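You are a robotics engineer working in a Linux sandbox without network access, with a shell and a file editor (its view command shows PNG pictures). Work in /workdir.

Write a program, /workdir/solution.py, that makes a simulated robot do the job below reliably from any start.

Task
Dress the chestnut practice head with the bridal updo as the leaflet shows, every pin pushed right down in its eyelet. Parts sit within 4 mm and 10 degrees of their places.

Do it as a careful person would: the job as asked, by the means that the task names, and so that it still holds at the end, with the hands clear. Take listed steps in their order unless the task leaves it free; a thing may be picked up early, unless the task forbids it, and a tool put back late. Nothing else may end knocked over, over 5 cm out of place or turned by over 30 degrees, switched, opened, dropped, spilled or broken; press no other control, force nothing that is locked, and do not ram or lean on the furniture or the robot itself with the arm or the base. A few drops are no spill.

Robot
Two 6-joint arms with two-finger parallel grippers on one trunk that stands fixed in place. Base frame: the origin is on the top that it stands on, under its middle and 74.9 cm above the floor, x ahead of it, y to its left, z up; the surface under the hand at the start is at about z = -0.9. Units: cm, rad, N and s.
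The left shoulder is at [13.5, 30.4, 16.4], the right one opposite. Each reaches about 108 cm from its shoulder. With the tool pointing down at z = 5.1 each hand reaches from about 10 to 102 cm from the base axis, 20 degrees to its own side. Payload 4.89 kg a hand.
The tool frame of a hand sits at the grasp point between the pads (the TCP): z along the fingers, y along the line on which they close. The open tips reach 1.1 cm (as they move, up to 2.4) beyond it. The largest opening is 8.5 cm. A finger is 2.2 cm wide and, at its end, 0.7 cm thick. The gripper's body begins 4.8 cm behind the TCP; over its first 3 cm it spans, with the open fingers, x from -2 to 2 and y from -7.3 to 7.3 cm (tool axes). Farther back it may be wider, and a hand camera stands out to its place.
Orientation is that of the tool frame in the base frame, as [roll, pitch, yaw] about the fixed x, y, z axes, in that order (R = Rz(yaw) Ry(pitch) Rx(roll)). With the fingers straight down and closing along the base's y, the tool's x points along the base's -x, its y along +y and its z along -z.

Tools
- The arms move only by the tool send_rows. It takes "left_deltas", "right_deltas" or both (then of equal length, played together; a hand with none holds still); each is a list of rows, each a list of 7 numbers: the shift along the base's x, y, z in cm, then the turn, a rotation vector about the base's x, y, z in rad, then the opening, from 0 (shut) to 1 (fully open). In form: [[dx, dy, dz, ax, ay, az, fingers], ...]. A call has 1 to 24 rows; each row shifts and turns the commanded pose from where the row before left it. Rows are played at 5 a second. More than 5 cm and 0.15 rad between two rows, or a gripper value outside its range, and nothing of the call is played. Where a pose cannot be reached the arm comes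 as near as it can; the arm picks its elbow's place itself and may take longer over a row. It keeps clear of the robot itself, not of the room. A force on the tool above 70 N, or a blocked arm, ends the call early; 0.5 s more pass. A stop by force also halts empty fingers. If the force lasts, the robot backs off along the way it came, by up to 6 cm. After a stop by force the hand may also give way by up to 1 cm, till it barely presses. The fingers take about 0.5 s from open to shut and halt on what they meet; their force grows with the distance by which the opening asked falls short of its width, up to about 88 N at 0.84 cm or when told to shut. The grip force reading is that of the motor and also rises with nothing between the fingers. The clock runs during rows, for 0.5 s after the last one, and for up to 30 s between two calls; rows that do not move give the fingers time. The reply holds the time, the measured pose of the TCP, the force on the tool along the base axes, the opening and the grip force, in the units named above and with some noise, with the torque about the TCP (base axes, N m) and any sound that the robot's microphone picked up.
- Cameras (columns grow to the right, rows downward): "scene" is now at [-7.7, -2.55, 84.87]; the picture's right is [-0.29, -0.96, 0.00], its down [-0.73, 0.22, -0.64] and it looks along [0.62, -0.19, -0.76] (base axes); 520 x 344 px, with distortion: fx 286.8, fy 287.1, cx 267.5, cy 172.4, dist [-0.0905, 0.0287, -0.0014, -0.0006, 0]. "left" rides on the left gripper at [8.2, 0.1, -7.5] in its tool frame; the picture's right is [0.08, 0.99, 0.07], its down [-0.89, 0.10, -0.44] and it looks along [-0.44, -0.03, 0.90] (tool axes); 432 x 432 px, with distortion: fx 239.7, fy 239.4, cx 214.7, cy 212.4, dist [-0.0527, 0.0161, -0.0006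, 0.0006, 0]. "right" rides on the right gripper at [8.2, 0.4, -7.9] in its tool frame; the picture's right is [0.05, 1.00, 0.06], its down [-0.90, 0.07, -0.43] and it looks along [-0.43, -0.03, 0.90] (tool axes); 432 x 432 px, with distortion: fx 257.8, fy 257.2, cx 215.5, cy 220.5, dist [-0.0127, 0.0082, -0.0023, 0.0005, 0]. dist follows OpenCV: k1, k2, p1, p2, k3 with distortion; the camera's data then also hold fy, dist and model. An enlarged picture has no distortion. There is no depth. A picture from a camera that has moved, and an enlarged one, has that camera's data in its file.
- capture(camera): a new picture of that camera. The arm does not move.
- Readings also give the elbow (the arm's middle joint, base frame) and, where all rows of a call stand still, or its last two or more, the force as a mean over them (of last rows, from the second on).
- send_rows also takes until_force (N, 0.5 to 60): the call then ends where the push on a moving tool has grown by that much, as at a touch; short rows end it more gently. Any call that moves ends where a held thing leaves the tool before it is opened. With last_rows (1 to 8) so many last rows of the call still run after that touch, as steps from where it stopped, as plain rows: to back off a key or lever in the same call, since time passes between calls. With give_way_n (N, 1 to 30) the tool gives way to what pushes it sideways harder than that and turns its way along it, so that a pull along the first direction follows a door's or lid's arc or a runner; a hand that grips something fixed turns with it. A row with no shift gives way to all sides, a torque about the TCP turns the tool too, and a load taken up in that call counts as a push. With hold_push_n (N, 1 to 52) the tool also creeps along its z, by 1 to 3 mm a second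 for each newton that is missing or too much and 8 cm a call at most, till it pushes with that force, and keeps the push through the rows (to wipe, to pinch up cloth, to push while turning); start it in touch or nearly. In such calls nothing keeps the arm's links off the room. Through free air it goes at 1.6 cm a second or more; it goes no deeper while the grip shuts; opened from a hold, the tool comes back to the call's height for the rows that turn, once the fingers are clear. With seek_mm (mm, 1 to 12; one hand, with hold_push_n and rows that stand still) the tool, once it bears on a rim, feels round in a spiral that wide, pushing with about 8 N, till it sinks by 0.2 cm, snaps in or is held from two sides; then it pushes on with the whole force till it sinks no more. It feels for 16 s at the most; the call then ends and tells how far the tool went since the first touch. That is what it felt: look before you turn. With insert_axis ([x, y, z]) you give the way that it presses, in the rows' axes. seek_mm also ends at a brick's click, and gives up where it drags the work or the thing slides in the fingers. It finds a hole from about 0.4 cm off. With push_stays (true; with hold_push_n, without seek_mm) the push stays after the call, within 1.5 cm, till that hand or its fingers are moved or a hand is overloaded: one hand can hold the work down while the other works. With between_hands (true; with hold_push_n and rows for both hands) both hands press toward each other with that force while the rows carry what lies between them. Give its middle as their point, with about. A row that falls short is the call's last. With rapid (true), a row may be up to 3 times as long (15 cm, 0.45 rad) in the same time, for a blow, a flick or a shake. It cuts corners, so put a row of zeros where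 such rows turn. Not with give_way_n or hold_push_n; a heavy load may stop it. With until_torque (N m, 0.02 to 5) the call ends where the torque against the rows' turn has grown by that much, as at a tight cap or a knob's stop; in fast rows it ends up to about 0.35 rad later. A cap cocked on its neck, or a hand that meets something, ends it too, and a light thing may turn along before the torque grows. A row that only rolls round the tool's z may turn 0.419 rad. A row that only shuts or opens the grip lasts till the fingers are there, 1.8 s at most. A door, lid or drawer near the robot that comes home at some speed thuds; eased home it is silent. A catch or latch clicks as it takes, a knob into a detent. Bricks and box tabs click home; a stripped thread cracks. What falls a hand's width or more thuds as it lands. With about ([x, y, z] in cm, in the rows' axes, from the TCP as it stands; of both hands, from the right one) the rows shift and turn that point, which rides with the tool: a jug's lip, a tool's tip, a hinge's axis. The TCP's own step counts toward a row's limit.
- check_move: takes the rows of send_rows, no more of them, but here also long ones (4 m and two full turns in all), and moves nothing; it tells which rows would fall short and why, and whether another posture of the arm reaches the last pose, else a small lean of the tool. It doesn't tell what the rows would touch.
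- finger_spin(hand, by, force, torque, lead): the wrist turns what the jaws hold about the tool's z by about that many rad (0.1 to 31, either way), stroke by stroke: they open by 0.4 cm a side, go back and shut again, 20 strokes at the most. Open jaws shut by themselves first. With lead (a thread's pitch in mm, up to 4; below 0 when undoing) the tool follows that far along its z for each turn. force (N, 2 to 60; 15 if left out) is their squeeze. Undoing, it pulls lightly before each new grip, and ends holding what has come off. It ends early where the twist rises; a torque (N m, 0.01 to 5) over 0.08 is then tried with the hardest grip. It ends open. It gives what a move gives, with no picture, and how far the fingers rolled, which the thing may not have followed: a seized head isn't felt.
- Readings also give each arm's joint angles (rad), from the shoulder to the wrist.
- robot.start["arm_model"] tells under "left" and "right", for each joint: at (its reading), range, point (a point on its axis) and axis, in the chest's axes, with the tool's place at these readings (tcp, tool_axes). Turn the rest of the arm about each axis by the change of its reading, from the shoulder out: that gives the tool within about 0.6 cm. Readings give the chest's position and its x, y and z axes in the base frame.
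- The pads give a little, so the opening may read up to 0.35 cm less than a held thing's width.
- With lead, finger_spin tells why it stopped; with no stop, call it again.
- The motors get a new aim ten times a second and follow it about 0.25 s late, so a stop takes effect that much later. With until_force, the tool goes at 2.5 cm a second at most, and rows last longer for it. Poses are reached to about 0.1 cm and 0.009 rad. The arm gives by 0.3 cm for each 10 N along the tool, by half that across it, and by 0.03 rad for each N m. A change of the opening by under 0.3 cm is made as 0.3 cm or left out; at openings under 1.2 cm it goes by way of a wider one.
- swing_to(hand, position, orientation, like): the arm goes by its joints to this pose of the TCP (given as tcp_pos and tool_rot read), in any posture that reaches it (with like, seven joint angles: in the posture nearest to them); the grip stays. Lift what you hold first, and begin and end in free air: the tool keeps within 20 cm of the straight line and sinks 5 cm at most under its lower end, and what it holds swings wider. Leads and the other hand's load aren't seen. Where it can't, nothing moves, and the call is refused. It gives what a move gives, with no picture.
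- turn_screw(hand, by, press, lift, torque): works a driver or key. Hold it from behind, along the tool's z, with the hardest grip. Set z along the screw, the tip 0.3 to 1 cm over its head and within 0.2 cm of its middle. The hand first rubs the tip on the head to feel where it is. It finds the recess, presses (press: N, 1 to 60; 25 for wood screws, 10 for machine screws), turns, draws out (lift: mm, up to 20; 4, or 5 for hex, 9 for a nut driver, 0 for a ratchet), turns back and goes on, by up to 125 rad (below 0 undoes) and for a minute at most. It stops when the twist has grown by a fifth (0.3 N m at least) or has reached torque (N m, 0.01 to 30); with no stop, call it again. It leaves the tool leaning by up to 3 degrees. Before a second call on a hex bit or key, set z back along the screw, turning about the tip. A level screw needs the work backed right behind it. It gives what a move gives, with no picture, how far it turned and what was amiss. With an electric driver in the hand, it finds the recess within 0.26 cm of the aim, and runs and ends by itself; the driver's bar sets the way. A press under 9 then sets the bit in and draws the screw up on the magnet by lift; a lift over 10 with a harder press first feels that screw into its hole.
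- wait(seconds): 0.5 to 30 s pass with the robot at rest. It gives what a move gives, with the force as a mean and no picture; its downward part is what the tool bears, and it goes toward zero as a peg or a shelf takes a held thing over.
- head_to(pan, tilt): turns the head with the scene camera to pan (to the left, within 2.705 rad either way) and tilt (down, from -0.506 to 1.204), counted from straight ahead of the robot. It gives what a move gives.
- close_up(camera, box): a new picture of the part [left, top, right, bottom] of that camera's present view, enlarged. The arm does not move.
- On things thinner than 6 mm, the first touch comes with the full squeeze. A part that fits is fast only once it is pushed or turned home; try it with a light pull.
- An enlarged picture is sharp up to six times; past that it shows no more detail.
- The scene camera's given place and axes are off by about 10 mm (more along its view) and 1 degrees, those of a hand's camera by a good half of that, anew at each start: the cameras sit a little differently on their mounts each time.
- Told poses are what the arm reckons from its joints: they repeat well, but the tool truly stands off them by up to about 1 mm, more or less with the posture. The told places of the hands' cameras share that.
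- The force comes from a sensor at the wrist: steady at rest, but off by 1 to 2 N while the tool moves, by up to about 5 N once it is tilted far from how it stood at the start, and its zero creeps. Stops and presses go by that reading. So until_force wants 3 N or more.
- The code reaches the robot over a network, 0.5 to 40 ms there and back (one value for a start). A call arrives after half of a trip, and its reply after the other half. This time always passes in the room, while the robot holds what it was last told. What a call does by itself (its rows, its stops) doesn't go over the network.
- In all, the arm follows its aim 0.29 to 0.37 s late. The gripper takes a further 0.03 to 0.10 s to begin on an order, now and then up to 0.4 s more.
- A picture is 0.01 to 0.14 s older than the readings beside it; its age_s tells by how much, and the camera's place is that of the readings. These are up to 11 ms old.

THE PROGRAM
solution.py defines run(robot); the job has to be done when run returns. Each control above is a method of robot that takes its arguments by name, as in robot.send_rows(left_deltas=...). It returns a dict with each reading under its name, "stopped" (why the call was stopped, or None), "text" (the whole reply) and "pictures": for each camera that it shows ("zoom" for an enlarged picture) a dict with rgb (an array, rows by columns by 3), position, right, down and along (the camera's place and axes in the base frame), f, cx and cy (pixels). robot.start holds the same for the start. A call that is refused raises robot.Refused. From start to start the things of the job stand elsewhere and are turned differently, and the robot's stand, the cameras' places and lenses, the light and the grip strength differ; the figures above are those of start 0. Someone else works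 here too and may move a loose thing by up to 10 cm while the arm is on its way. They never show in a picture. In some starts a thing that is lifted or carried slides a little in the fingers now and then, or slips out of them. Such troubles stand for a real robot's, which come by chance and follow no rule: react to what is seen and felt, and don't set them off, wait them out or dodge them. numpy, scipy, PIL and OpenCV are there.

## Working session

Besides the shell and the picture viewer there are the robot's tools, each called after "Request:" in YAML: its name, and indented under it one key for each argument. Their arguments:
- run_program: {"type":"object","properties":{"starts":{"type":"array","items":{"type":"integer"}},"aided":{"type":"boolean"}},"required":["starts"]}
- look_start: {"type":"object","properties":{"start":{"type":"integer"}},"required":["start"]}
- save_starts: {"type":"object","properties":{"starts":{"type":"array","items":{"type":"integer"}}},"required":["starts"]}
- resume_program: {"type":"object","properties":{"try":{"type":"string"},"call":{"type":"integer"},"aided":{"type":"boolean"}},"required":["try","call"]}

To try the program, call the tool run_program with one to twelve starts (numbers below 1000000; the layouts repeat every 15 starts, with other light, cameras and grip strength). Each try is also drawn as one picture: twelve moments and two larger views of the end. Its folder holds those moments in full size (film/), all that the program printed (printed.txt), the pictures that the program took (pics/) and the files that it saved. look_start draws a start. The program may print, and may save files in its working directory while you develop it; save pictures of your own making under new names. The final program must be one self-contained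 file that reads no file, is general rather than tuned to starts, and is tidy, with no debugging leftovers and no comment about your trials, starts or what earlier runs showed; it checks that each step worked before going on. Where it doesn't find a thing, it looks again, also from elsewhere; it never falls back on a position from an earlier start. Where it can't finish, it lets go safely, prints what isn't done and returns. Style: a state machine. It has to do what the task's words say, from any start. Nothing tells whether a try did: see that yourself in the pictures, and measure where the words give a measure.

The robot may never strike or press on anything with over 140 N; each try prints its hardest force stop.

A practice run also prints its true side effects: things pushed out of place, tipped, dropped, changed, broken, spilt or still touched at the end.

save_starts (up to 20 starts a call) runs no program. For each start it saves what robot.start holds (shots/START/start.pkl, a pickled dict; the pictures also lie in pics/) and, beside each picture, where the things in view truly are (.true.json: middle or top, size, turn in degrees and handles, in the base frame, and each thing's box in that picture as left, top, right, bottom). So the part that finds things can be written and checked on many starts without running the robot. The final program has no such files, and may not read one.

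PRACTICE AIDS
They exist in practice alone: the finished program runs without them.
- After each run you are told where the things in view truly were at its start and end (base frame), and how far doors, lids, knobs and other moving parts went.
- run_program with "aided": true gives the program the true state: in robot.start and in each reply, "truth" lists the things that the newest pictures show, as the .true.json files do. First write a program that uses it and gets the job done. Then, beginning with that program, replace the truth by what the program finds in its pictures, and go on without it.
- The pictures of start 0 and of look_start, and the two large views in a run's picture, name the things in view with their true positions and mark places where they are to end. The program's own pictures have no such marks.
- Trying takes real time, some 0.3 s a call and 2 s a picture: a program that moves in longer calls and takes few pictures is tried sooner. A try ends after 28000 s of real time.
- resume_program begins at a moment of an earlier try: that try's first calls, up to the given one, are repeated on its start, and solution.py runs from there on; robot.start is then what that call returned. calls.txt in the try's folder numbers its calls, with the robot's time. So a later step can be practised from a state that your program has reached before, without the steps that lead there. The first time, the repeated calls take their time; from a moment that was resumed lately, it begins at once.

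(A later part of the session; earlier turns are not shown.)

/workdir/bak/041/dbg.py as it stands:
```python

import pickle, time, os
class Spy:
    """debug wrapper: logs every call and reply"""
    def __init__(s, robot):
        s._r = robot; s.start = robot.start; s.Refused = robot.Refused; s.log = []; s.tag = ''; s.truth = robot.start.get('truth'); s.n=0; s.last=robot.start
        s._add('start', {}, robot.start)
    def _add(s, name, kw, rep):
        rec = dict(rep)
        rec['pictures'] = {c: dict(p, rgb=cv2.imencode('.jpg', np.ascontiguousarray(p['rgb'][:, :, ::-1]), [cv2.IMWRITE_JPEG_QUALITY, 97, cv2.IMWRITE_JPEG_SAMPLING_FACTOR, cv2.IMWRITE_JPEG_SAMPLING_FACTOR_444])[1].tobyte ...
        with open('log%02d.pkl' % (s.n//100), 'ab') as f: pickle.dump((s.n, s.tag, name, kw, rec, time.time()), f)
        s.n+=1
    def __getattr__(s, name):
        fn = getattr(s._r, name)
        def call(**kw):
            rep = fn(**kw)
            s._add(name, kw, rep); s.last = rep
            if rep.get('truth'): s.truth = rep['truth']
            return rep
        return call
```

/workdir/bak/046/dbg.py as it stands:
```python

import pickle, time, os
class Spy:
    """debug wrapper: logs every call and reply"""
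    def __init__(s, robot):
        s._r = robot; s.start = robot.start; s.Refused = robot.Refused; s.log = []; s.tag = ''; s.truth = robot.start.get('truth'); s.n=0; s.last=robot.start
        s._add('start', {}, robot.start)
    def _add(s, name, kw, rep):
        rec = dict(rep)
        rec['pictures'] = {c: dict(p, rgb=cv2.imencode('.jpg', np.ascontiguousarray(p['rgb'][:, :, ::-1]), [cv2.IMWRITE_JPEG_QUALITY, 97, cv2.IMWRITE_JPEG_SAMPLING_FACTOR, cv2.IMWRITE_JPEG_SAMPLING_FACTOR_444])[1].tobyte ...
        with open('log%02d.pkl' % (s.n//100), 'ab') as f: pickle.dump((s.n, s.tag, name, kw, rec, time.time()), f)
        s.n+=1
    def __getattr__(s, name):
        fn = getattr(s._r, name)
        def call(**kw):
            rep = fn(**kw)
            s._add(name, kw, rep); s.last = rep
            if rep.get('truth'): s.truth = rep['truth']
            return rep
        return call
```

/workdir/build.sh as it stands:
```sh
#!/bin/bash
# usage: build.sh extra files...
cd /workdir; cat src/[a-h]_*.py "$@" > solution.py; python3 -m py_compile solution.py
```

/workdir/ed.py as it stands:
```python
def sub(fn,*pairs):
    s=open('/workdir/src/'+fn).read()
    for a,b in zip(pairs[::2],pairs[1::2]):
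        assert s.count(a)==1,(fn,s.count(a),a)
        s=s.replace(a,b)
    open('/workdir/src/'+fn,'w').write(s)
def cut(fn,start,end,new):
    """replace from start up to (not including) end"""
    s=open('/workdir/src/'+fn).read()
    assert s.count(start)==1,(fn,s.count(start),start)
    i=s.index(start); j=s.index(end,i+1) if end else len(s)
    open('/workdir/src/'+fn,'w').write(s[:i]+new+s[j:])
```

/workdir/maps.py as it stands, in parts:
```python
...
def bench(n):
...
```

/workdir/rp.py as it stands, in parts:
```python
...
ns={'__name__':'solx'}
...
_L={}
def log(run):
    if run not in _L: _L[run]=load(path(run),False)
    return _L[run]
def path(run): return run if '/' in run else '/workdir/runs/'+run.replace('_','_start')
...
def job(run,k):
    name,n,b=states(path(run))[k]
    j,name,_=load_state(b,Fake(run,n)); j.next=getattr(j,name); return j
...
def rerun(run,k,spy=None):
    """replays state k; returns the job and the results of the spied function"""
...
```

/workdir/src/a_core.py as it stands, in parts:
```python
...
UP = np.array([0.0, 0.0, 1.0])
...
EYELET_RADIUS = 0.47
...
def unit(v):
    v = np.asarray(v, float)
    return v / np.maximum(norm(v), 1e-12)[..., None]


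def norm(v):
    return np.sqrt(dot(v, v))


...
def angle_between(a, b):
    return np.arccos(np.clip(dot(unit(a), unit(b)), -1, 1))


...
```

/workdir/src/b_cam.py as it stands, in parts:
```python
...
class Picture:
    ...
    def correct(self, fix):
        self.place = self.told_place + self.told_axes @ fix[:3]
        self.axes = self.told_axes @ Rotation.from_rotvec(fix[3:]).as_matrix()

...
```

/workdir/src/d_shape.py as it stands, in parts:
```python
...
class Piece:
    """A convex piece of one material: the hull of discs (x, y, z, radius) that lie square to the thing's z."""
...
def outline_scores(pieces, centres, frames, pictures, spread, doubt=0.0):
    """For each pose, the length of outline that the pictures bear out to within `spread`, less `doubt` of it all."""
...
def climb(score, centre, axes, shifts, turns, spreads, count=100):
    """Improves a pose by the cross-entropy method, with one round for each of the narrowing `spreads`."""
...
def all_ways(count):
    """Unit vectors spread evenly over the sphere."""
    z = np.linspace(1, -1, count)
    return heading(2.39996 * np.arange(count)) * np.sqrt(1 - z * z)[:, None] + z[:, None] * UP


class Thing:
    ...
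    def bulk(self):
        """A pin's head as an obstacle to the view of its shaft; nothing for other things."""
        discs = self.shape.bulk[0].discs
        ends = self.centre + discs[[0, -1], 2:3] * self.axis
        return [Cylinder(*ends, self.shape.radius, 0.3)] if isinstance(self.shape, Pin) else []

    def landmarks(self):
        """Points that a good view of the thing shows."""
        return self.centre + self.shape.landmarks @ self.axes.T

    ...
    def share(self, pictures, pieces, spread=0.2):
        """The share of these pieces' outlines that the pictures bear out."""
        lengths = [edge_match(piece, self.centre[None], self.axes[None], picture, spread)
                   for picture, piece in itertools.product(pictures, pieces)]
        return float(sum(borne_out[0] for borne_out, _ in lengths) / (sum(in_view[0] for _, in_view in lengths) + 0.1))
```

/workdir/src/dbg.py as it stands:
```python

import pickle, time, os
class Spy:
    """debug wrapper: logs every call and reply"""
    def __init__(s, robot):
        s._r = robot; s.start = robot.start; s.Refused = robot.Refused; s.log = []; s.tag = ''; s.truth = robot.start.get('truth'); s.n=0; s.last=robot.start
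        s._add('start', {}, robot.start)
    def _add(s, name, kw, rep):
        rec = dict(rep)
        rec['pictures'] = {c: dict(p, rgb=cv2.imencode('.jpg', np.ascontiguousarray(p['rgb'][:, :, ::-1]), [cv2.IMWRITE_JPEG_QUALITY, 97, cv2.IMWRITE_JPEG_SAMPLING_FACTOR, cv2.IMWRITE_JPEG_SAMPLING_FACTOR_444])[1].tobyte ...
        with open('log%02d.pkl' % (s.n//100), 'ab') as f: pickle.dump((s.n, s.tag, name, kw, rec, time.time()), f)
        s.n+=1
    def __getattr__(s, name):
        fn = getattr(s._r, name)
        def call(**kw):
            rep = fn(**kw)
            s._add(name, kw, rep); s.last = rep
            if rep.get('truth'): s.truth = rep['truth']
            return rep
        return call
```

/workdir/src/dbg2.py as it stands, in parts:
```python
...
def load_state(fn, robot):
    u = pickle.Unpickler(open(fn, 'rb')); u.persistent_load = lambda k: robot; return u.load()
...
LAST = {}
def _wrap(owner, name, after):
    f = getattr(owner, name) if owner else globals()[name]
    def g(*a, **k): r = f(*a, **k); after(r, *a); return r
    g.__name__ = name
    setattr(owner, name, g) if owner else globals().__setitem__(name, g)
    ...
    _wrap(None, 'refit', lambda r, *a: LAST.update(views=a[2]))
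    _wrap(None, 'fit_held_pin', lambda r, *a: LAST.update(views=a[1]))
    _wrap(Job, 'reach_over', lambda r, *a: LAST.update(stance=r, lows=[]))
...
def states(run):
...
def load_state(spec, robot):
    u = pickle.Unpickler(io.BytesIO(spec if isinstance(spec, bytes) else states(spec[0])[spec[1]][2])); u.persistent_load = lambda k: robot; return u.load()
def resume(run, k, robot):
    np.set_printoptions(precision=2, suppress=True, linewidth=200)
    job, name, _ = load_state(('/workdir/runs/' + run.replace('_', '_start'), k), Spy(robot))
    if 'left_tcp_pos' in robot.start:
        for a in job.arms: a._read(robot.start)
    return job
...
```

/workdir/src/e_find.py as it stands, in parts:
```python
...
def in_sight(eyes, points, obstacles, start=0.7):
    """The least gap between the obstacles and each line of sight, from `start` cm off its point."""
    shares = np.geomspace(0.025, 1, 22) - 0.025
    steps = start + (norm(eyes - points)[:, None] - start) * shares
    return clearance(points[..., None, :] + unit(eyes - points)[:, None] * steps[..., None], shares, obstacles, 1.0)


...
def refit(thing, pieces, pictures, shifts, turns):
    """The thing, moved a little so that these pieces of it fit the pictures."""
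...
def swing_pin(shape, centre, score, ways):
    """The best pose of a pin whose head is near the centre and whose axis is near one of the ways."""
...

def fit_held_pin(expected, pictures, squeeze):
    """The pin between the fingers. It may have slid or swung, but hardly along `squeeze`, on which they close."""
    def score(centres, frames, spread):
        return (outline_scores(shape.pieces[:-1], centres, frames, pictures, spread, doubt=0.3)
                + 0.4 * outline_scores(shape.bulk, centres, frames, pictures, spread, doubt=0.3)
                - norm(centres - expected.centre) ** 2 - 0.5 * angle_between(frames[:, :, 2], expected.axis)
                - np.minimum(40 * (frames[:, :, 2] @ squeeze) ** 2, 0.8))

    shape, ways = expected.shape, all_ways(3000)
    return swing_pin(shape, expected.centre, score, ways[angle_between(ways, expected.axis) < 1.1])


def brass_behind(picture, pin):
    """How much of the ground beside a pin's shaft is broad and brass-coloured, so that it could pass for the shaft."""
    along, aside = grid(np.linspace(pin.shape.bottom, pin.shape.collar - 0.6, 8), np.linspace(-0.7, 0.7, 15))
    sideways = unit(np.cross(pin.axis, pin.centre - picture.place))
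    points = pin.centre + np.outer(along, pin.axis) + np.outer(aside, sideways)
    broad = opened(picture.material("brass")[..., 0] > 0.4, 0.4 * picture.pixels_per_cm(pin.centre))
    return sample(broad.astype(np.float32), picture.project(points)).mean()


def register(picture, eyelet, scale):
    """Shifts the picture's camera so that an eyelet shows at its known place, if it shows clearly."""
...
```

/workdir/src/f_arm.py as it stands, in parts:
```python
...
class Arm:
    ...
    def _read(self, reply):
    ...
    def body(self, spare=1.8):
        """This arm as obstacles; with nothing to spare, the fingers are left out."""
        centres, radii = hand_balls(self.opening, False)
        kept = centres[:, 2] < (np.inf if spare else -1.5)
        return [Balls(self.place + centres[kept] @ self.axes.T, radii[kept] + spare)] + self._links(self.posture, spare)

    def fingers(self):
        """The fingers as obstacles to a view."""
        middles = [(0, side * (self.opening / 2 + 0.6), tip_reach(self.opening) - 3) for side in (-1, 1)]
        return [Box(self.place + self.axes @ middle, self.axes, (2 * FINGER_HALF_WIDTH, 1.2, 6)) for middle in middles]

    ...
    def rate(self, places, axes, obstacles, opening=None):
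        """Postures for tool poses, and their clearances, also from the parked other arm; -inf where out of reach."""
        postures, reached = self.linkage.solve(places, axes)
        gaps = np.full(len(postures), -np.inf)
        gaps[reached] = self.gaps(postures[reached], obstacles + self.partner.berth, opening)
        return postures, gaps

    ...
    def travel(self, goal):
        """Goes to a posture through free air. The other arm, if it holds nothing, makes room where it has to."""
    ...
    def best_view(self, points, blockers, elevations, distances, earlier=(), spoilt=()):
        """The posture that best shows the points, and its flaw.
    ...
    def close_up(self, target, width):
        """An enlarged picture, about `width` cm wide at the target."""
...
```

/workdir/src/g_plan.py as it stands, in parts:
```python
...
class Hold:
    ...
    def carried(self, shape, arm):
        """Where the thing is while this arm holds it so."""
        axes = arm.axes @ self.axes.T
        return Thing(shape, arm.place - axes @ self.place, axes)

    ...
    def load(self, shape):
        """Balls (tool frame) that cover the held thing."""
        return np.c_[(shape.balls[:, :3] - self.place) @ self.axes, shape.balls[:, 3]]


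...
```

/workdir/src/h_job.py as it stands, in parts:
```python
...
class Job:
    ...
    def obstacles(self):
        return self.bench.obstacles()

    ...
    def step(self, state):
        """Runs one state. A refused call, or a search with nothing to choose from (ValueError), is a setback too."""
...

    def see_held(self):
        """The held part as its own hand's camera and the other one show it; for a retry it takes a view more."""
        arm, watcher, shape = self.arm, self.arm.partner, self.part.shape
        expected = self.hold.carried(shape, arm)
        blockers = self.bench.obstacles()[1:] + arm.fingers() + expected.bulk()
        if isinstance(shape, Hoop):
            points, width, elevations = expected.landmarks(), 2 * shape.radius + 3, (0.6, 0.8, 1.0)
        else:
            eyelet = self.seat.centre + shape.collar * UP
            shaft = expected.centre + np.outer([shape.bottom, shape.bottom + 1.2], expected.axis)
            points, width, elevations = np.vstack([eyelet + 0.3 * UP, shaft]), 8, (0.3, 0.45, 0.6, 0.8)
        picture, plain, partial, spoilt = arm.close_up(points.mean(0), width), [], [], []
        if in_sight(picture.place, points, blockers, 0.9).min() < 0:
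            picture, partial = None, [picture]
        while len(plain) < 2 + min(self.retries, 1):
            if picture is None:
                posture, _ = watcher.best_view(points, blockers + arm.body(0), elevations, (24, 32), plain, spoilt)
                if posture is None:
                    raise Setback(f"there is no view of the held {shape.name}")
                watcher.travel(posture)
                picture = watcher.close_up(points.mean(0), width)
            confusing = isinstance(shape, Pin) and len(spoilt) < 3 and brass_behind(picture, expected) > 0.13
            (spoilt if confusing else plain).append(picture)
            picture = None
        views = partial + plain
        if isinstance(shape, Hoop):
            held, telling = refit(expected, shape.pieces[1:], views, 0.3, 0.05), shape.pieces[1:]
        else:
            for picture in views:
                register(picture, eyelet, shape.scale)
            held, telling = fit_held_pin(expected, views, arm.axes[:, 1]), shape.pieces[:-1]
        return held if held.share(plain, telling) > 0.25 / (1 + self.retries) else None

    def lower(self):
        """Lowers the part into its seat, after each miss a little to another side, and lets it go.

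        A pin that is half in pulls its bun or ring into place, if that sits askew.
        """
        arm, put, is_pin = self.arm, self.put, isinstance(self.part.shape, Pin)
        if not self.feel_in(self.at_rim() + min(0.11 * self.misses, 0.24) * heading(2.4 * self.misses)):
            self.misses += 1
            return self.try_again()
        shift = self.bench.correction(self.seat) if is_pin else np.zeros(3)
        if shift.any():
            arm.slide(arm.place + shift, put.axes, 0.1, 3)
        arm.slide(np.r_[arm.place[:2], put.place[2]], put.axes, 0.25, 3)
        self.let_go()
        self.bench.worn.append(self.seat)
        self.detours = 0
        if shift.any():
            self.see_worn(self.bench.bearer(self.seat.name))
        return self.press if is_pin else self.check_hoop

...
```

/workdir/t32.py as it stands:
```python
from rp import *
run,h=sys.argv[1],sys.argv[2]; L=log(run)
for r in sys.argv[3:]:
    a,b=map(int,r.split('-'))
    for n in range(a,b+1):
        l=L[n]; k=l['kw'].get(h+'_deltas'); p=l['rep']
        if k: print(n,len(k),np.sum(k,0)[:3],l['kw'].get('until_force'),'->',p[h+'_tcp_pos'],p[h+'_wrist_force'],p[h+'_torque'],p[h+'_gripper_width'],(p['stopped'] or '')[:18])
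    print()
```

```bash
cd /workdir && grep -n -B9 -A22 "^\[46\]" runs/046_start57/trace.txt | cut -c1-170; grep -B6 -A16 "^\[145\]" runs/046_start52/trace.txt | cut -c1-170; sed -n 5,12p runs/046_start52/trace.txt | cut -c1-170; python t32.py 046_52 right 128-140
```

```text
50-[41] pick n=328 t=529.0 cpu=0.1 w 1.47 of 1.50 gf 32.9
51-[42] carry n=337 t=532.9 cpu=0.0 
52-[43] align n=338 t=None cpu=0.4 off [-0.06  0.23  2.81] axis [-0.04  0.    1.  ] short 0.10 shares [0.74 0.87]
53-FORCE [ 0.1 -1.1 -0.2] [86.11 -6.86 28.5 ]
54-FORCE [-0.3 -0.7  1.7] [86.19 -6.81 27.54]
55-[44] lower n=344 t=546.0 cpu=0.0 
56-[45] align n=351 t=None cpu=0.6 off [0.05 0.21 2.9 ] axis [ 0.02 -0.    1.  ] short 0.10 shares [0.84 0.83 0.03]
57-FORCE [ 0.4 -1.  -0.4] [85.93 -6.95 28.46]
58-FORCE [ 1.1 -1.1  2.6] [85.92 -7.02 27.61]
59:[46] lower n=360 t=563.0 cpu=0.0 
60-[47] align n=367 t=None cpu=0.7 off [ 0.   -0.03  2.9 ] axis [ 0.08 -0.03  1.  ] short 0.10 shares [0.89 0.1  0.81]
61-FORCE [ 0.7 -1.  -0.4] [85.87 -7.23 28.44]
62-FORCE [ 0.1 -1.2  2.3] [85.94 -7.12 27.55]
63-[48] lower n=376 t=580.3 cpu=0.0 
64-[49] align n=383 t=None cpu=1.2 off [-0.09 -0.37  3.07] axis [-0.05  0.06  1.  ] short 0.10 shares [0.82 0.76 0.8 ]
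65-FORCE [ 0.2 -0.9 -0.1] [86.2  -6.53 28.35]
66-[50] lower n=396 t=611.1 cpu=0.0 
67-[51] press n=403 t=619.4 cpu=0.1 proud -0.05 [-0.05]
68-[52] inspect n=407 t=None cpu=0.5 blossom [89.   35.02  0.81] [0.27 0.96 0.06]
69-[53] plan n=413 t=None cpu=0.4 left direct=True cost 4.6 slant 40
70-[54] pick n=413 t=645.0 cpu=0.1 w 1.96 of 2.06 gf 32.3
71-[55] carry n=422 t=652.4 cpu=0.0 
72-[56] align n=424 t=None cpu=0.4 off [-0.01 -0.    2.88] axis [ 0.05 -0.06  1.  ] short 0.67 shares [0.92 0.84]
73-FORCE [ 0.3 -1.1  0.5] [75.01 -0.12 27.04]
74-[57] lower n=430 t=670.6 cpu=0.0 
75-[58] press n=437 t=678.9 cpu=0.1 proud -0.02 [-0.02]
76-[59] inspect n=441 t=None cpu=0.5 blossom [81.31 22.73  4.23] [0. 0. 1.]
77-[60] plan n=447 t=None cpu=0.6 left direct=True cost 2.6 slant 30
78-[61] pick n=447 t=699.6 cpu=0.1 w 2.03 of 2.06 gf 32.7
79-[62] carry n=456 t=707.3 cpu=0.0 
80-[63] align n=458 t=None cpu=0.4 off [-0.05 -0.06  2.8 ] axis [0.01 0.   1.  ] short 0.10 shares [0.51 0.78]
81-FORCE [ 0.2 -1.   0.4] [ 83.96 -10.78  28.17]
FORCE [ 2.7  1.2 -0.9] [79.28 12.86 27.55]
FORCE [3.3 1.7 1.5] [79.29 12.72 26.75]
[143] lower n=939 t=1570.5 cpu=0.0 
[144] align n=946 t=None cpu=0.6 off [-0.05 -0.06  3.42] axis [-0.04 -0.02  1.  ] short 1.04 shares [0.85 0.75 0.11 0.  ]
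FORCE [ 2.5  1.9 -1.3] [79.3  12.86 27.64]
FORCE [3.4 1.5 1.2] [79.33 12.89 26.83]
[145] lower n=958 t=1593.8 cpu=0.0 
[146] align n=965 t=None cpu=0.5 off [-0.06 -0.08  3.5 ] axis [-0.   -0.04  1.  ] short 1.04 shares [0.81 0.   0.1  0.61]
FORCE [ 2.3  1.6 -1.2] [79.42 12.71 27.66]
[147] lower n=977 t=1616.9 cpu=0.0 
[148] press n=984 t=1626.0 cpu=0.1 proud -0.01 [-0.01]
[149] inspect n=988 t=None cpu=0.5 rose [85.82 -3.06  1.31] [0.95 0.05 0.3 ]
[150] plan n=994 t=None cpu=0.4 right direct=False cost 8.2 slant 100
[151] pick n=994 t=1648.0 cpu=0.1 w 2.76 of 2.78 gf 55.2
[152] carry n=1003 t=1651.7 cpu=0.0 
[153] lay_down n=1004 t=1658.3 cpu=0.0 rose [60.95 -3.86  1.31] [ 0.49 -0.87 -0.01]
[154] inspect n=1008 t=None cpu=0.5 rose [60.72 -3.42  1.31] [ 0.47 -0.82  0.32]
[155] plan n=1014 t=None cpu=0.7 right direct=True cost 2.2 slant 20
[156] pick n=1014 t=1681.5 cpu=0.1 w 2.76 of 2.78 gf 47.5
[157] carry n=1023 t=1688.2 cpu=0.1 
[158] align n=1025 t=None cpu=0.4 off [0.13 0.   2.63] axis [0.04 0.01 1.  ] short 0.59 shares [0.41 0.25]
FORCE [ 0.1  1.4 -0.5] [76.01 12.78 28.96]
[159] lower n=1031 t=1703.0 cpu=0.0 
[4] plan n=128 t=None cpu=0.1 right direct=True cost 1.3 slant 45
Setback in pick: the bun did not come along.
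[5] pick n=128 t=224.5 cpu=0.1 w 4.12 of 3.15 gf 0.2
[6] recover n=138 t=226.3 cpu=0.0 
[7] survey n=140 t=None cpu=18.5 scale 0.940 top [76.82 13.24 21.46] dir 7.5 fittings 3
[8] inspect n=192 t=None cpu=0.4 bun [ 66.2  -14.3    1.37] [0. 0. 1.]
[9] plan n=198 t=None cpu=0.0 right direct=True cost 1.4 slant 45
[10] pick n=198 t=329.5 cpu=0.1 w 3.16 of 3.15 gf 67.8
128 1 [0. 0. 0.] None -> [69.63, -25.13, 17.24] [1.5, 1.5, -0.9] [-0.1, 0.22, 0.2] 4.2 
129 13 [-5.3   8.76 -8.12] None -> [64.34, -16.39, 9.14] [1.8, 0.5, -0.3] [-0.02, 0.24, 0.24] 4.2 
130 2 [0. 0. 0.] None -> [64.33, -16.4, 9.14] [1.9, 0.9, -0.5] [-0.04, 0.25, 0.27] 4.2 
132 9 [-0.    0.03 -4.02] 5.0 -> [64.31, -16.42, 5.13] [2.5, 1.4, -0.2] [-0.12, 0.31, 0.32] 4.2 
133 5 [ 0.02  0.05 -1.01] 5.0 -> [64.29, -16.36, 4.11] [2.3, 1.1, -0.4] [-0.07, 0.31, 0.29] 4.2 
134 1 [0. 0. 0.] None -> [64.28, -16.39, 4.14] [2.3, 1.2, 0.3] [-0.14, 0.3, 0.31] 3.21 
135 2 [0. 0. 0.] None -> [64.29, -16.39, 4.14] [2.9, 1.0, 0.1] [-0.12, 0.36, 0.35] 3.21 
136 11 [0. 0. 5.] 15 -> [64.29, -16.37, 9.09] [3.1, 0.8, -1.4] [0.06, 0.43, 0.32] 2.32 stopped in row 11 
137 1 [0. 0. 0.] None -> [64.29, -16.37, 9.09] [3.0, 0.9, -1.7] [0.06, 0.44, 0.31] 4.12 
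138 2 [0. 0. 0.] None -> [64.29, -16.37, 9.09] [3.0, 1.0, -1.3] [0.02, 0.41, 0.32] 4.12 
139 1 [ 0.04 -0.03  0.05] 15 -> [64.29, -16.37, 9.09] [3.2, 1.0, -1.2] [0.02, 0.44, 0.34] 4.12 
140 1 [0. 0. 0.] None -> [64.29, -16.37, 9.1] [2.8, 1.1, -1.2] [-0.02, 0.4, 0.32] 8.53 
```

```bash
cd /workdir && cat t14.py; grep HOOP runs/046_start57/trace.txt runs/046_start52/trace.txt | cut -c1-150
```

```text
"""t14 RUN s:k ... : inspect views (if k is inspect) or held-pin views (if align), from the NEXT state's pickle"""
from rp import *
ims=[];lab=[]
for a in sys.argv[2:]:
    s,k=a.split(':'); k=int(k); run=f'{sys.argv[1]}_{s}'; j0=job(run,k); j=job(run,k+1); name=j0.next.__name__
    if name=='inspect':
        t=j.bench.locate(j.part,j.views); T=[t]; print(a,t.name,t.centre,t.axis,np.array([t.share([v],t.shape.bulk,.4) for v in j.views]))
    else:
        L=log(run); n0=states(path(run))[k][1]; n=[i for i in range(n0,n0+9) if L[i]['name']=='close_up'][0]; j0.arm._read(L[n-1]['rep'])
        e=j0.hold.carried(j0.part.shape,j0.arm); t=fit_held_pin(e,j.views,j0.arm.axes[:,1]); T=[t,e]
        print(a,'exp axis',e.axis,'seen',t.axis,'shift',t.centre-e.centre,'tool z',j0.arm.axes[:,2],'y',j0.arm.axes[:,1],np.array([t.share([v],t.shape.pieces[:-1]) for v in j.views]))
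    ims+=[draw(v,T,300) for v in j.views]; lab+=[a]*len(j.views)
mont(ims,5,'tmp/a.png',(300,300),lab)
runs/046_start57/trace.txt:HOOP bun True off [-0.12 -0.05] turn 0.2 worst 0.14 vacant 5 share 0.80
runs/046_start57/trace.txt:HOOP ring True off [0.17 0.04] turn -2.3 worst 0.42 vacant 8 share 0.81
runs/046_start57/trace.txt:HOOP ring True off [ 0.05 -0.03] turn -0.8 worst 0.15 vacant 7 share 0.82
runs/046_start57/trace.txt:HOOP bun True off [-0.16 -0.1 ] turn 0.2 worst 0.20 vacant 5 share 0.75
runs/046_start57/trace.txt:HOOP bun True off [-0.11 -0.06] turn 0.1 worst 0.13 vacant 3 share 0.73
runs/046_start57/trace.txt:HOOP bun True off [-0.07 -0.06] turn 0.5 worst 0.12 vacant 1 share 0.81
runs/046_start52/trace.txt:HOOP bun True off [-0.06  0.1 ] turn -8.6 worst 0.54 vacant 5 share 0.75
runs/046_start52/trace.txt:HOOP ring True off [-0.02 -0.02] turn -0.1 worst 0.04 vacant 8 share 0.76
runs/046_start52/trace.txt:HOOP ring True off [-0.04 -0.  ] turn 0.5 worst 0.09 vacant 3 share 0.72
runs/046_start52/trace.txt:HOOP bun True off [0.06 0.1 ] turn -9.0 worst 0.57 vacant 5 share 0.70
runs/046_start52/trace.txt:HOOP bun True off [-0.03 -0.01] turn -1.7 worst 0.11 vacant 4 share 0.69
```

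```bash
cd /workdir && python t14.py 046 57:43 57:45 57:47 57:49 52:142 52:144 2>&1 | cut -c1-200
```

```text
57:43 exp axis [-0.01  0.    1.  ] seen [-0.03  0.02  1.  ] shift [ 0.01  0.25 -0.15] tool z [ 0.48 -0.15 -0.87] y [0.31 0.95 0.  ] [0.65 0.9 ]
57:45 exp axis [0. 0. 1.] seen [ 0.02 -0.    1.  ] shift [0.11 0.2  0.02] tool z [ 0.43 -0.15 -0.89] y [ 0.31  0.95 -0.01] [0.73 0.88 0.23]
57:47 exp axis [0. 0. 1.] seen [ 0.06 -0.03  1.  ] shift [-0.1  -0.04 -0.02] tool z [ 0.45 -0.15 -0.88] y [ 0.31  0.95 -0.  ] [0.75 0.2  0.84]
57:49 exp axis [ 0. -0.  1.] seen [-0.05  0.05  1.  ] shift [-0.15 -0.42  0.11] tool z [ 0.51 -0.17 -0.84] y [ 0.31  0.95 -0.  ] [0.86 0.8  0.8 ]
52:142 exp axis [-0.01  0.01  1.  ] seen [0.02 0.09 1.  ] shift [ 0.02 -0.04 -0.03] tool z [ 0.    0.77 -0.64] y [-1.  0. -0.] [0.86 0.04 0.72]
52:144 exp axis [-0. -0.  1.] seen [-0.04 -0.01  1.  ] shift [-0.05  0.02 -0.06] tool z [ 0.03  0.82 -0.57] y [-1.    0.   -0.05] [0.85 0.77 0.11 0.  ]
```

View /workdir/tmp/a.png

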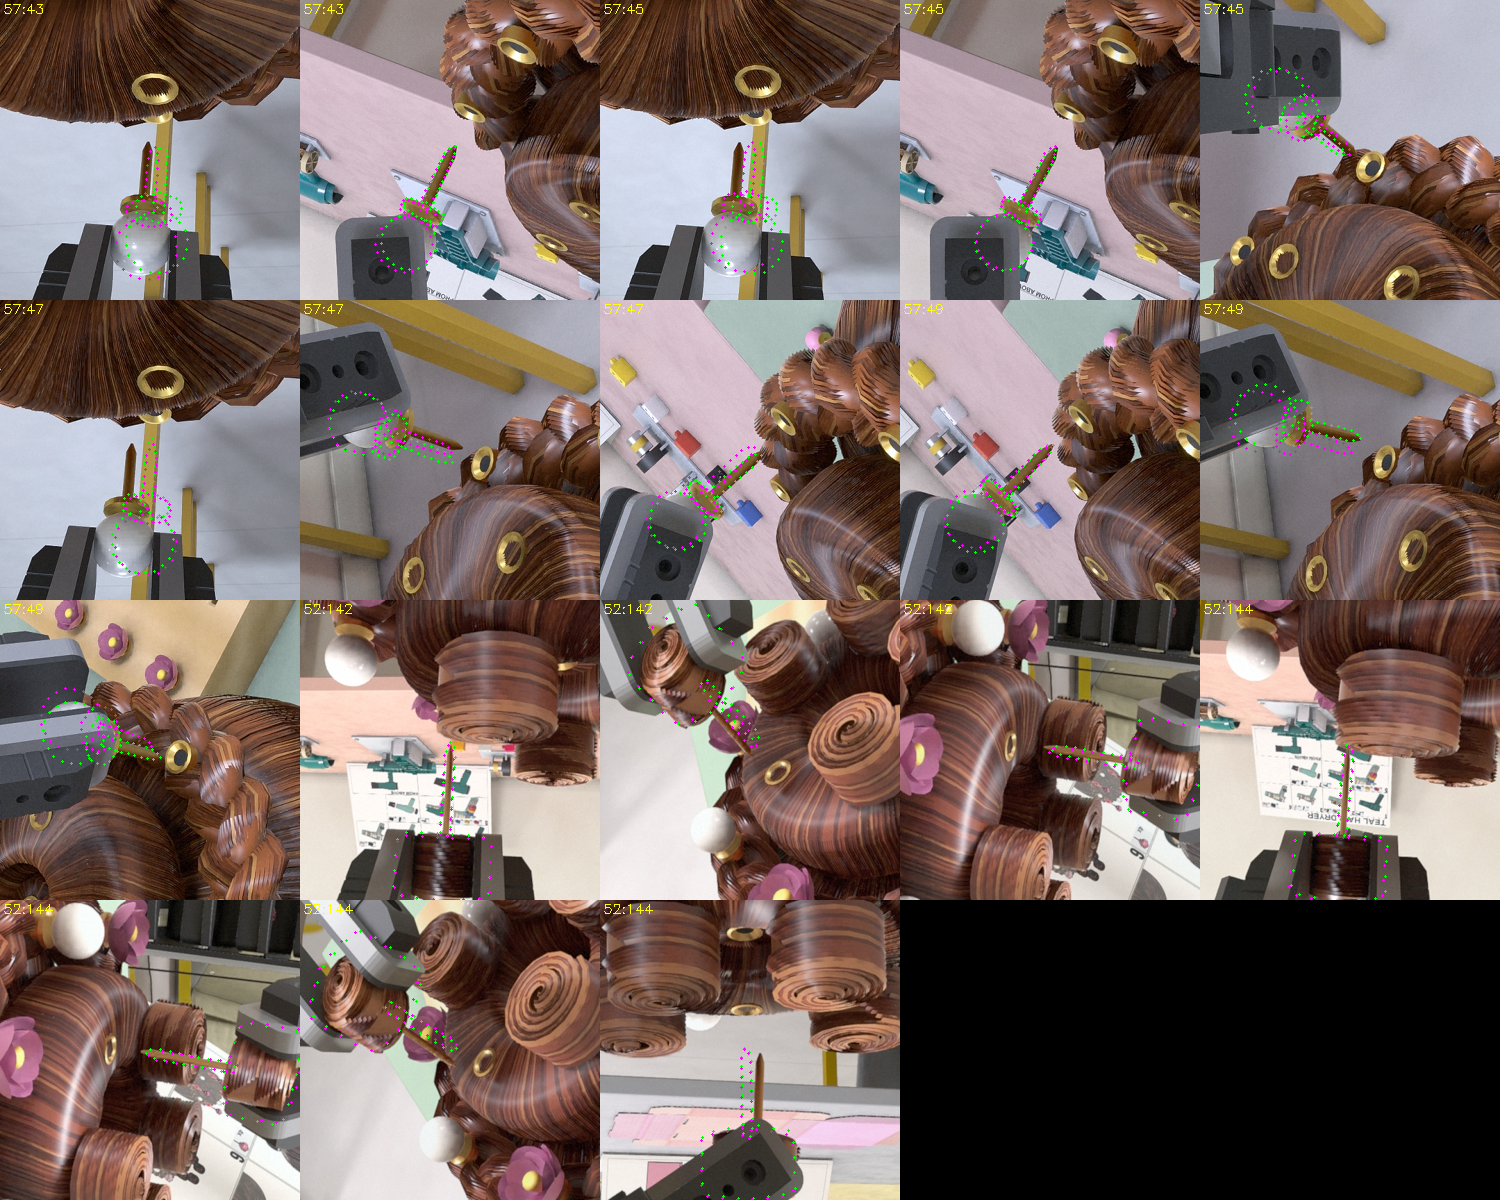

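```bash
cd /workdir && cat > t35.py <<'E'
from rp import *
for a in sys.argv[2:]:
    s,k=a.split(':'); k=int(k); run=f'{sys.argv[1]}_{s}'; j0=job(run,k); j=job(run,k+1)
    ey=j.seat.centre+j.part.shape.collar*UP; print(a,'eyelet',ey)
    for v in j.views:
        arm=[x for x in j.arms if x.palette is v.palette][0]; p=v.place.copy(); v.correct(arm.fix)
        rim = Piece("brass", [(0, 0, z, EYELET_RADIUS * j.bench.scale) for z in (0, -0.12)], 24, 0.14)
        _, seen, axes = climb(lambda c, f, sp: outline_scores([rim], c, f, [v], sp), ey, np.eye(3), 0.12, 0, np.geomspace(0.15, 0.05, 6))
        print('  ',arm.hand,'shift',p-v.place,'sight',unit(ey-v.place),'dist %.0f'%norm(ey-v.place),'score %.2f'%outline_scores([rim], seen[None], axes[None], [v], 0.1)[0],ey-seen)
E
python t35.py 046 52:142 52:144 52:146 57:43 57:49
```

```text
52:142 eyelet [79.44 14.4  22.4 ]
   right shift [0. 0. 0.] sight [ 0.06  0.95 -0.31] dist 13 score 0.20 [-0.06 -0.03 -0.19]
   left shift [ 0.12  0.12 -0.09] sight [ 0.31 -0.74 -0.6 ] dist 25 score 2.38 [ 0.14  0.06 -0.14]
   left shift [ 0.01  0.01 -0.04] sight [-0.36 -0.87 -0.34] dist 24 score 2.11 [0.07 0.16 0.01]
52:144 eyelet [79.44 14.4  22.4 ]
   right shift [0. 0. 0.] sight [ 0.06  0.97 -0.23] dist 13 score 0.10 [-0.54  0.33  0.93]
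   left shift [ 0.02  0.01 -0.05] sight [-0.36 -0.87 -0.34] dist 24 score 1.96 [ 0.04  0.06 -0.03]
   left shift [ 0.1   0.1  -0.08] sight [ 0.31 -0.74 -0.6 ] dist 25 score 2.27 [ 0.13  0.03 -0.14]
   left shift [-0.04  0.09 -0.02] sight [ 0.87  0.36 -0.34] dist 24 score 2.18 [-0.07  0.07 -0.01]
52:146 eyelet [79.44 14.4  22.4 ]
   right shift [0. 0. 0.] sight [ 0.06  0.96 -0.26] dist 13 score 0.14 [ 0.13 -0.2  -0.75]
   left shift [-0.05  0.1  -0.02] sight [ 0.87  0.36 -0.34] dist 24 score 2.16 [-0.03  0.1  -0.03]
   left shift [ 0.05  0.1  -0.09] sight [ 0.31 -0.74 -0.6 ] dist 25 score 2.29 [ 0.07  0.05 -0.13]
   left shift [ 0.04  0.03 -0.07] sight [-0.34 -0.81 -0.47] dist 25 score 2.28 [ 0.07  0.12 -0.02]
57:43 eyelet [86.52 -6.79 22.57]
   left shift [-0.05 -0.09 -0.02] sight [ 0.74 -0.27 -0.61] dist 15 score 1.06 [ 0.03 -0.13  0.06]
   right shift [ 0.03 -0.03 -0.04] sight [ 0.36  0.87 -0.34] dist 24 score 2.14 [ 0.07  0.07 -0.08]
57:49 eyelet [86.52 -6.79 22.57]
   right shift [ 0.03 -0.02 -0.05] sight [ 0.    0.94 -0.34] dist 24 score 2.11 [ 0.03 -0.02 -0.05]
   right shift [ 0.01 -0.05 -0.04] sight [ 0.57  0.57 -0.6 ] dist 25 score 2.66 [ 0.15  0.1  -0.19]
   right shift [-0.01 -0.05 -0.04] sight [-0.26  0.62 -0.74] dist 25 score 2.73 [-0.15  0.27 -0.43]
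```

```bash
cd /workdir && python - <<'E'
from ed import *
cut('e_find.py','def fit_held_pin(','def brass_behind(','''def fit_held_pin(expected, pictures, middle, squeeze):
    """The pin between the pads. It may have slid or swung, but hardly off their middle along the line of their squeeze."""
    def score(centres, frames, spread):
        return (outline_scores(shape.pieces[:-1], centres, frames, pictures, spread, doubt=0.3)
                + 0.4 * outline_scores(shape.bulk, centres, frames, pictures, spread, doubt=0.3)
                - norm(centres - expected.centre) ** 2 - 0.5 * angle_between(frames[:, :, 2], expected.axis)
                - np.minimum(40 * (frames[:, :, 2] @ squeeze) ** 2, 0.8) - 12 * ((centres - middle) @ squeeze) ** 2)

    shape, ways = expected.shape, all_ways(3000)
    start = expected.centre - squeeze * ((expected.centre - middle) @ squeeze)
    return swing_pin(shape, start, score, ways[angle_between(ways, expected.axis) < 1.1])


''')
sub('e_find.py','but hardly off their middle along the line of their squeeze.','but hardly off their middle along their squeeze.')
sub('h_job.py','fit_held_pin(expected, views, arm.axes[:, 1])','fit_held_pin(expected, views, arm.place, arm.axes[:, 1])')
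E
cat > t36.py <<'E'
from rp import *
import re
src=open('bak/046/e_find.py').read(); i=src.index('def fit_held_pin'); exec(src[i:src.index('def brass_behind')].replace('fit_held_pin','old_fit'),ns); old_fit=ns['old_fit']
for run in sys.argv[1:]:
    S=states(path(run)); L=log(run); out=[]
    for k,(name,n0,b) in S.items():
        if name!='align' or k+2 not in S or S[k+1][0]!='lower': continue
        j0=load_state(b,None)[0]
        if not isinstance(j0.part.shape,Pin): continue
        j=load_state(S[k+1][2],None)[0]; a=j0.arm
        n=[i for i in range(n0,n0+9) if L[i]['name']=='close_up'][0]; a._read(L[n-1]['rep'])
        e=j0.hold.carried(j0.part.shape,a); y=a.axes[:,1]
        o=old_fit(e,j.views,y); t=fit_held_pin(e,j.views,a.place,y); tip=lambda x:x.centre+x.shape.bottom*x.axis
        d=tip(t)-tip(o); out.append((norm(d[:2]),(o.centre-a.place)@y,(t.centre-a.place)@y))
        if norm(d[:2])>0.06 or S[k+2][0]!='press': print(run,k,e.name,S[k+2][0],'tip change',d,'off old %.2f new %.2f'%out[-1][1:],np.array([o.share([v],o.shape.pieces[:1]) for v in j.views]),np.array([t.share([v],o.shape.pieces[:1]) for v in j.views]))
    print(run,len(out),np.sqrt(np.mean(np.square(out),0)),np.mean(out,0),flush=True); _L=None; import rp; rp._L.clear()
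E
(python t36.py 046_57 046_52 046_53 046_54 > tmp/o1.txt &) ; python t36.py 046_56 046_179 041_48 041_51 > tmp/o2.txt; sleep 15; cat tmp/o1.txt tmp/o2.txt
```

```text
046_57 43 pearl align tip change [0.01 0.06 0.06] off old 0.22 new 0.08 [0.73 0.86] [0.75 0.85]
046_57 45 pearl align tip change [-0.2  -0.48  0.13] off old 0.41 new -0.04 [0.83 0.83 0.02] [0.4  0.83 0.37]
046_57 47 pearl align tip change [ 0.05 -0.59  0.08] off old 0.34 new -0.08 [0.89 0.1  0.81] [0.39 0.73 0.8 ]
046_57 17 [0.19 0.15 0.05] [ 0.09  0.03 -0.02]
046_52 142 curl align tip change [ 0.    0.01 -0.  ] off old -0.02 new -0.02 [0.86 0.04 0.72] [0.85 0.04 0.72]
046_52 144 curl align tip change [-0.   -0.   -0.01] off old -0.02 new -0.02 [0.85 0.77 0.11 0.  ] [0.85 0.77 0.11 0.  ]
046_52 16 [0.02 0.05 0.04] [0.02 0.01 0.01]
046_53 14 [0.03 0.06 0.05] [ 0.02 -0.03 -0.03]
046_54 43 pearl press tip change [ 0.01  0.06 -0.01] off old -0.18 new -0.11 [0.32 0.87] [0.43 0.89]
046_54 71 blossom press tip change [0.05 0.05 0.03] off old -0.14 new -0.12 [0.36 0.86 0.83] [0.39 0.85 0.83]
046_54 14 [0.03 0.09 0.06] [ 0.03 -0.04 -0.03]
046_56 63 blossom press tip change [ 0.    0.08 -0.01] off old 0.08 new 0.08 [0.11 0.64 0.84] [0.13 0.68 0.85]
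046_56 14 [0.03 0.05 0.04] [ 0.02 -0.   -0.  ]
046_179 130 rose press tip change [ 0.04 -0.07  0.03] off old -0.04 new -0.02 [0.01 0.   0.03] [0.02 0.01 0.08]
046_179 14 [0.03 0.03 0.02] [ 0.02 -0.01 -0.01]
041_48 59 blossom press tip change [-0.11  0.13 -0.2 ] off old 0.10 new 0.06 [0.62 0.65] [0.53 0.7 ]
041_48 14 [0.05 0.08 0.06] [ 0.02 -0.02 -0.02]
041_51 22 pearl press tip change [-0.   -0.07 -0.01] off old -0.02 new -0.01 [0.48 0.69] [0.5  0.65]
041_51 14 [0.03 0.05 0.03] [ 0.03 -0.01 -0.01]
```

```bash
cd /workdir && python - <<'E'
from ed import *
cut('h_job.py','    def see_held(self):','    def lower(self):','''    def see_held(self):
        """The held part as the cameras show it, or None if they do not bear it out."""
        arm, shape = self.arm, self.part.shape
        expected = self.hold.carried(shape, arm)
        if isinstance(shape, Hoop):
            plain, partial = self.look_at_held(expected, expected.landmarks(), 2 * shape.radius + 3, (0.6, 0.8, 1.0))
            held, telling = refit(expected, shape.pieces[1:], plain + partial, 0.3, 0.05), shape.pieces[1:]
        else:
            eyelet = self.seat.centre + shape.collar * UP
            shaft = expected.centre + np.outer([shape.bottom, shape.bottom + 1.2], expected.axis)
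            points = np.vstack([eyelet + 0.3 * UP, shaft])
            plain, partial = self.look_at_held(expected, points, 8, (0.3, 0.45, 0.6, 0.8))
            for picture in plain + partial:
                register(picture, eyelet, shape.scale)
            held, telling = fit_held_pin(expected, plain + partial, arm.place, arm.axes[:, 1]), shape.pieces[:-1]
        return held if held.share(plain or partial, telling) > 0.25 / (1 + self.retries) else None

    def look_at_held(self, held, points, width, elevations):
        """Pictures of the held part by both hands' cameras: those that show the points plainly, and partial ones.

        A retry takes one more, and after every other miss the holding hand's own picture is not trusted.
        """
        arm, watcher = self.arm, self.arm.partner
        blockers = self.bench.obstacles()[1:] + arm.fingers() + held.bulk()
        plain, partial, spoilt = [], [], []

        def keep(picture):
            confusing = isinstance(held.shape, Pin) and len(spoilt) < 3 and brass_behind(picture, held) > 0.13
            (spoilt if confusing else plain).append(picture)

        own = arm.close_up(points.mean(0), width)
        if self.misses % 2:
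            spoilt.append(own)
        elif in_sight(own.place, points, blockers, 0.9).min() < 0:
            partial.append(own)
        else:
            keep(own)
        while len(plain) < 2 + min(self.retries, 1):
            posture, _ = watcher.best_view(points, blockers + arm.body(0), elevations, (24, 32), plain, spoilt)
            if posture is None:
                break
            watcher.travel(posture)
            keep(watcher.close_up(points.mean(0), width))
        return plain or spoilt, partial

''')
sub('h_job.py','min(0.11 * self.misses, 0.24)','min(0.07 * self.misses, 0.24)')
sub('dbg2.py',"_wrap(None, 'fit_held_pin', lambda r, *a: LAST.update(views=a[1]))","_wrap(None, 'fit_held_pin', lambda r, *a: LAST.update(views=a[1]))")
E
sed -i 's/fit_held_pin(e,j.views,j0.arm.axes/fit_held_pin(e,j.views,j0.arm.place,j0.arm.axes/' t14.py
cat > t34.py <<'E'
from rp import *
for run,k in (('046_53',7),('046_57',43),('046_57',47),('046_52',146)):
    j,R=rerun(run,k); h=j.hold.carried(j.part.shape,j.arm); print(run,k,j.result,h.centre-j.seat.centre,h.axis)
E
python t34.py; grep -n "^\[1[3-9]\]\|^\[2[01]\]" -B2 runs/046_start55/trace.txt | cut -c1-160
```

```text
046_53 7 the left arm fell short [-24.13  -1.74 -21.75] [-0.   -0.01  1.  ]
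046_57 43 lower [-0.02  0.11  2.86] [-0.02 -0.05  1.  ]
046_57 47 lower [-0.13 -0.43  3.  ] [0.01 0.04 1.  ]
046_52 146 lower [-0.08 -0.08  3.47] [-0.01 -0.04  1.  ]
14-[11] inspect n=173 t=None cpu=0.4 ring [63.37 29.26  0.77] [0. 0. 1.]
15-[12] plan n=179 t=None cpu=0.1 left direct=True cost 3.6 slant 27
16:[13] pick n=179 t=294.9 cpu=0.1 w 2.45 of 2.43 gf 52.3
17:[14] carry n=188 t=300.0 cpu=0.1 
18:[15] align n=189 t=None cpu=0.5 off [-0.47  0.    5.2 ] axis [0.03 0.03 1.  ] short 2.55 shares [0.67 0.83 0.71]
19-FORCE [ 1.4 -1.   1.2] [70.04 20.17 26.47]
20-FORCE [ 1.  -0.3  4.2] [70.   20.21 25.53]
21:[16] lower n=198 t=318.2 cpu=0.0 
22:[17] align n=205 t=None cpu=0.7 off [0.06 0.02 5.01] axis [ 0. -0.  1.] short 2.55 shares [0.63 0.85 0.7  0.73]
23-FORCE [ 2.1 -0.8  1.1] [69.95 20.14 26.41]
24-FORCE [ 0.6 -0.1  3.7] [69.9  20.28 25.35]
25:[18] lower n=217 t=351.9 cpu=0.0 
26-HOOP ring True off [ 0.12 -0.07] turn -0.8 worst 0.22 vacant 8 share 0.83
27:[19] check_hoop n=229 t=None cpu=1.1 
28:[20] inspect n=235 t=None cpu=0.6 pearl [75.96 52.95  3.81] [0. 0. 1.]
29:[21] plan n=241 t=None cpu=0.5 left direct=True cost 1.1 slant 0
```

```bash
cd /workdir && cat src/x.py; sed -n 133,138p runs/046_start53/calls.txt | cut -c1-120
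```

```text
def drive(job, state, until):
    k = 0; spy = job.robot
    while state and not until(job, state.__name__):
        name = state.__name__; state = job.step(state); p = job.part
        print(name, spy.n, (p.centre, p.axis) if name in ('inspect', 'lay_down') else (job.arm.opening, job.arm.squeeze, job.move.take.hold.width) if name == 'pick' else '')
        if name == 'make_room':
            L = job.bench.fittings[0]; print('leaflet', L.centre, Rotation.from_matrix(L.axes).as_rotvec(degrees=True))
            job.arm.park(); spy.head_to(pan=-0.8, tilt=1.15); spy.capture(camera='scene'); print([t for t in spy.truth or [] if t['name'] == 'leaflet'])
def run(robot):
    job = resume('041_44', 123, robot); job.arms[1].parked = np.array(Arm.PARKED['right']); job.setbacks = 10; job.bench.trouble_spots = []
    spy = job.robot; spy.head_to(pan=-0.8, tilt=1.15); spy.capture(camera='scene'); print([t for t in spy.truth or [] if t['name'] == 'leaflet'])
    drive(job, job.plan, lambda j, s: False)
133 221.2 s send_rows
134 224.1 s send_rows
135 227.6 s send_rows
136 229.1 s send_rows
137 230.2 s send_rows
138 230.2 s close_up
```

```bash
cd /workdir && cat > src/x.py <<'E'
def drive(job, state, until):
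    spy = job.robot
    while state and not until(job, state.__name__):
        name = state.__name__; state = job.step(state); p = job.part
        print(name, spy.n, (p.centre, p.axis) if name in ('inspect', 'lay_down') else '')
def run(robot):
    job = resume('046_53', 7, robot)
    drive(job, job.align, lambda j, s: s == 'inspect')
E
./build.sh src/dbg.py src/dbg2.py src/x.py
```

```text
(no output)
```

Request:
resume_program:
  try: "046_start53"
  call: 135

```text
start 53: the program ran to its end; ended at 275 s after 31 calls; force stops 0; side effects: none; picture: runs/047_start53/film.png
truly, at the start (base frame, cm): hair bun middle [75.2, -1.9, 0.9], turned -103.0 degrees; plait ring middle [53.8, 34.1, 0.3], turned 107.0 degrees; pin curl middle [62.7, -12.1, 0.5], turned -170.0 degrees; pin curl middle [84.5, -32.9, 0.5], turned 124.0 degrees; pin curl middle [68.4, -24.6, 0.5], turned 37.0 degrees; pin curl middle [94.2, -7.1, 0.5], turned 66.0 degrees; pin curl middle [88.3, -4.5, 0.5], turned 141.0 degrees; pearl pin middle [80.8, 37.5, 2.6], turned 136.0 degrees; blossom pin middle [76.2, 33.5, -0.2], turned 99.0 degrees; pearl pin middle [80.6, 42.5, 2.6], turned 23.0 degrees; blossom pin middle [75.6, 42.3, 2.4], turned 62.0 degrees; pearl pin middle [80.5, 47.5, 2.6], turned -58.0 degrees; blossom pin middle [75.4, 47.3, 2.4], turned -82.0 degrees; pearl pin middle [80.3, 52.5, 2.6], turned -56.0 degrees; blossom pin middle [74.3, 59.1, 0.8], turned 150.0 degrees; rose pin middle [65.2, 5.2, 0.1], turned 122.0 degrees
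truly, at the end (base frame, cm): hair bun middle [77.7, 16.8, 22.9], turned -115.0 degrees; plait ring middle [53.8, 34.1, 0.3], turned 107.0 degrees; pin curl middle [62.7, -12.1, 0.5], turned -170.0 degrees; pin curl middle [84.5, -32.9, 0.5], turned 124.0 degrees; pin curl middle [68.4, -24.6, 0.5], turned 37.0 degrees; pin curl middle [94.2, -7.1, 0.5], turned 66.0 degrees; pin curl middle [88.3, -4.5, 0.5], turned 141.0 degrees; pearl pin middle [80.8, 37.5, 2.6], turned 136.0 degrees; blossom pin middle [76.2, 33.5, -0.2], turned 99.0 degrees; pearl pin middle [80.6, 42.5, 2.6], turned 23.0 degrees; blossom pin middle [75.6, 42.3, 2.4], turned 62.0 degrees; pearl pin middle [80.5, 47.5, 2.6], turned -58.0 degrees; blossom pin middle [75.4, 47.3, 2.4], turned -82.0 degrees; pearl pin middle [80.3, 52.5, 2.6], turned -56.0 degrees; blossom pin middle [74.3, 59.1, 0.8], turned 150.0 degrees; rose pin middle [65.2, 5.2, 0.1], turned 122.0 degrees
align 6 
align 19 
FORCE [1.3 1.1 0. ] [79.01 13.81 29.16]
lower 26 
HOOP bun True off [0.06 0.01] turn 0.3 worst 0.08 vacant 5 share 0.77
check_hoop 32
```

```bash
cd /workdir && ls runs/046_start57 runs/046_start57/film | head -40; head -c 600 runs/046_start57/printed.txt; for s in 52 53 54 56 57 179; do grep -m1 "survey" runs/046_start$s/trace.txt; done; python - <<'E'
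import json,glob
f=sorted(glob.glob('/workdir/shots/59/**/*scene*.true.json',recursive=True))[0]
d=json.load(open(f)); d=d if isinstance(d,list) else d.get('things',d)
for t in d[:40]:
    if 'pin ' not in t['name'] and ' pin' not in t['name']: print(str(t)[:300])
E
```

```text
runs/046_start57:
calls.txt
film
film.png
log00.pkl
log01.pkl
log02.pkl
log03.pkl
log04.pkl
log05.pkl
log06.pkl
log07.pkl
log08.pkl
log09.pkl
log10.pkl
pics
printed.txt
solution.py
states00.pkl
states01.pkl
states02.pkl
states03.pkl
states04.pkl
trace.txt

runs/046_start57/film:
00_0s.png
01_49s.png
02_96s.png
03_156s.png
04_277s.png
05_426s.png
06_584s.png
07_802s.png
08_993s.png
09_1223s.png
10_1431s.png
11_1716s.png
[2] survey n=63 t=None cpu=31.0 scale 0.940 top [76.82 13.24 21.46] dir 7.5 fittings 3
[2] survey n=62 t=None cpu=30.8 scale 1.061 top [77.82 16.78 23.67] dir 11.0 fittings 3
[2] survey n=68 t=None cpu=29.8 scale 1.045 top [75.63 18.11 23.62] dir 11.5 fittings 3
[2] survey n=65 t=None cpu=30.4 scale 1.078 top [79.53  4.93 24.69] dir 6.0 fittings 3
[2] survey n=63 t=None cpu=31.1 scale 1.030 top [80.21 -6.34 23.72] dir -3.0 fittings 3
[2] survey n=63 t=None cpu=31.0 scale 1.034 top [70.41 -5.27 23.82] dir -2.5 fittings 3
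{'name': 'hair bun', 'centre': [55.8, -18.1, 1.7], 'size': [9.3, 9.3, 3.5], 'yaw': 41.0, 'tilt': 0, 'foot_top_z': [0.0, 3.4], 'box': [280, 184, 304, 205]}
{'name': 'plait ring', 'centre': [47.0, 11.4, 1.1], 'size': [15.0, 15.0, 2.2], 'yaw': 84.0, 'tilt': 0, 'foot_top_z': [-0.8, 2.9], 'box': [196, 201, 237, 237]}
```

```bash
cd /workdir && ./build.sh && awk 'length>120{print FNR": "$0}' solution.py; ./build.sh src/dbg.py src/dbg2.py && python -c "import solution" && mkdir -p bak/048 && cp src/*.py bak/048/
```

```text
(no output)
```

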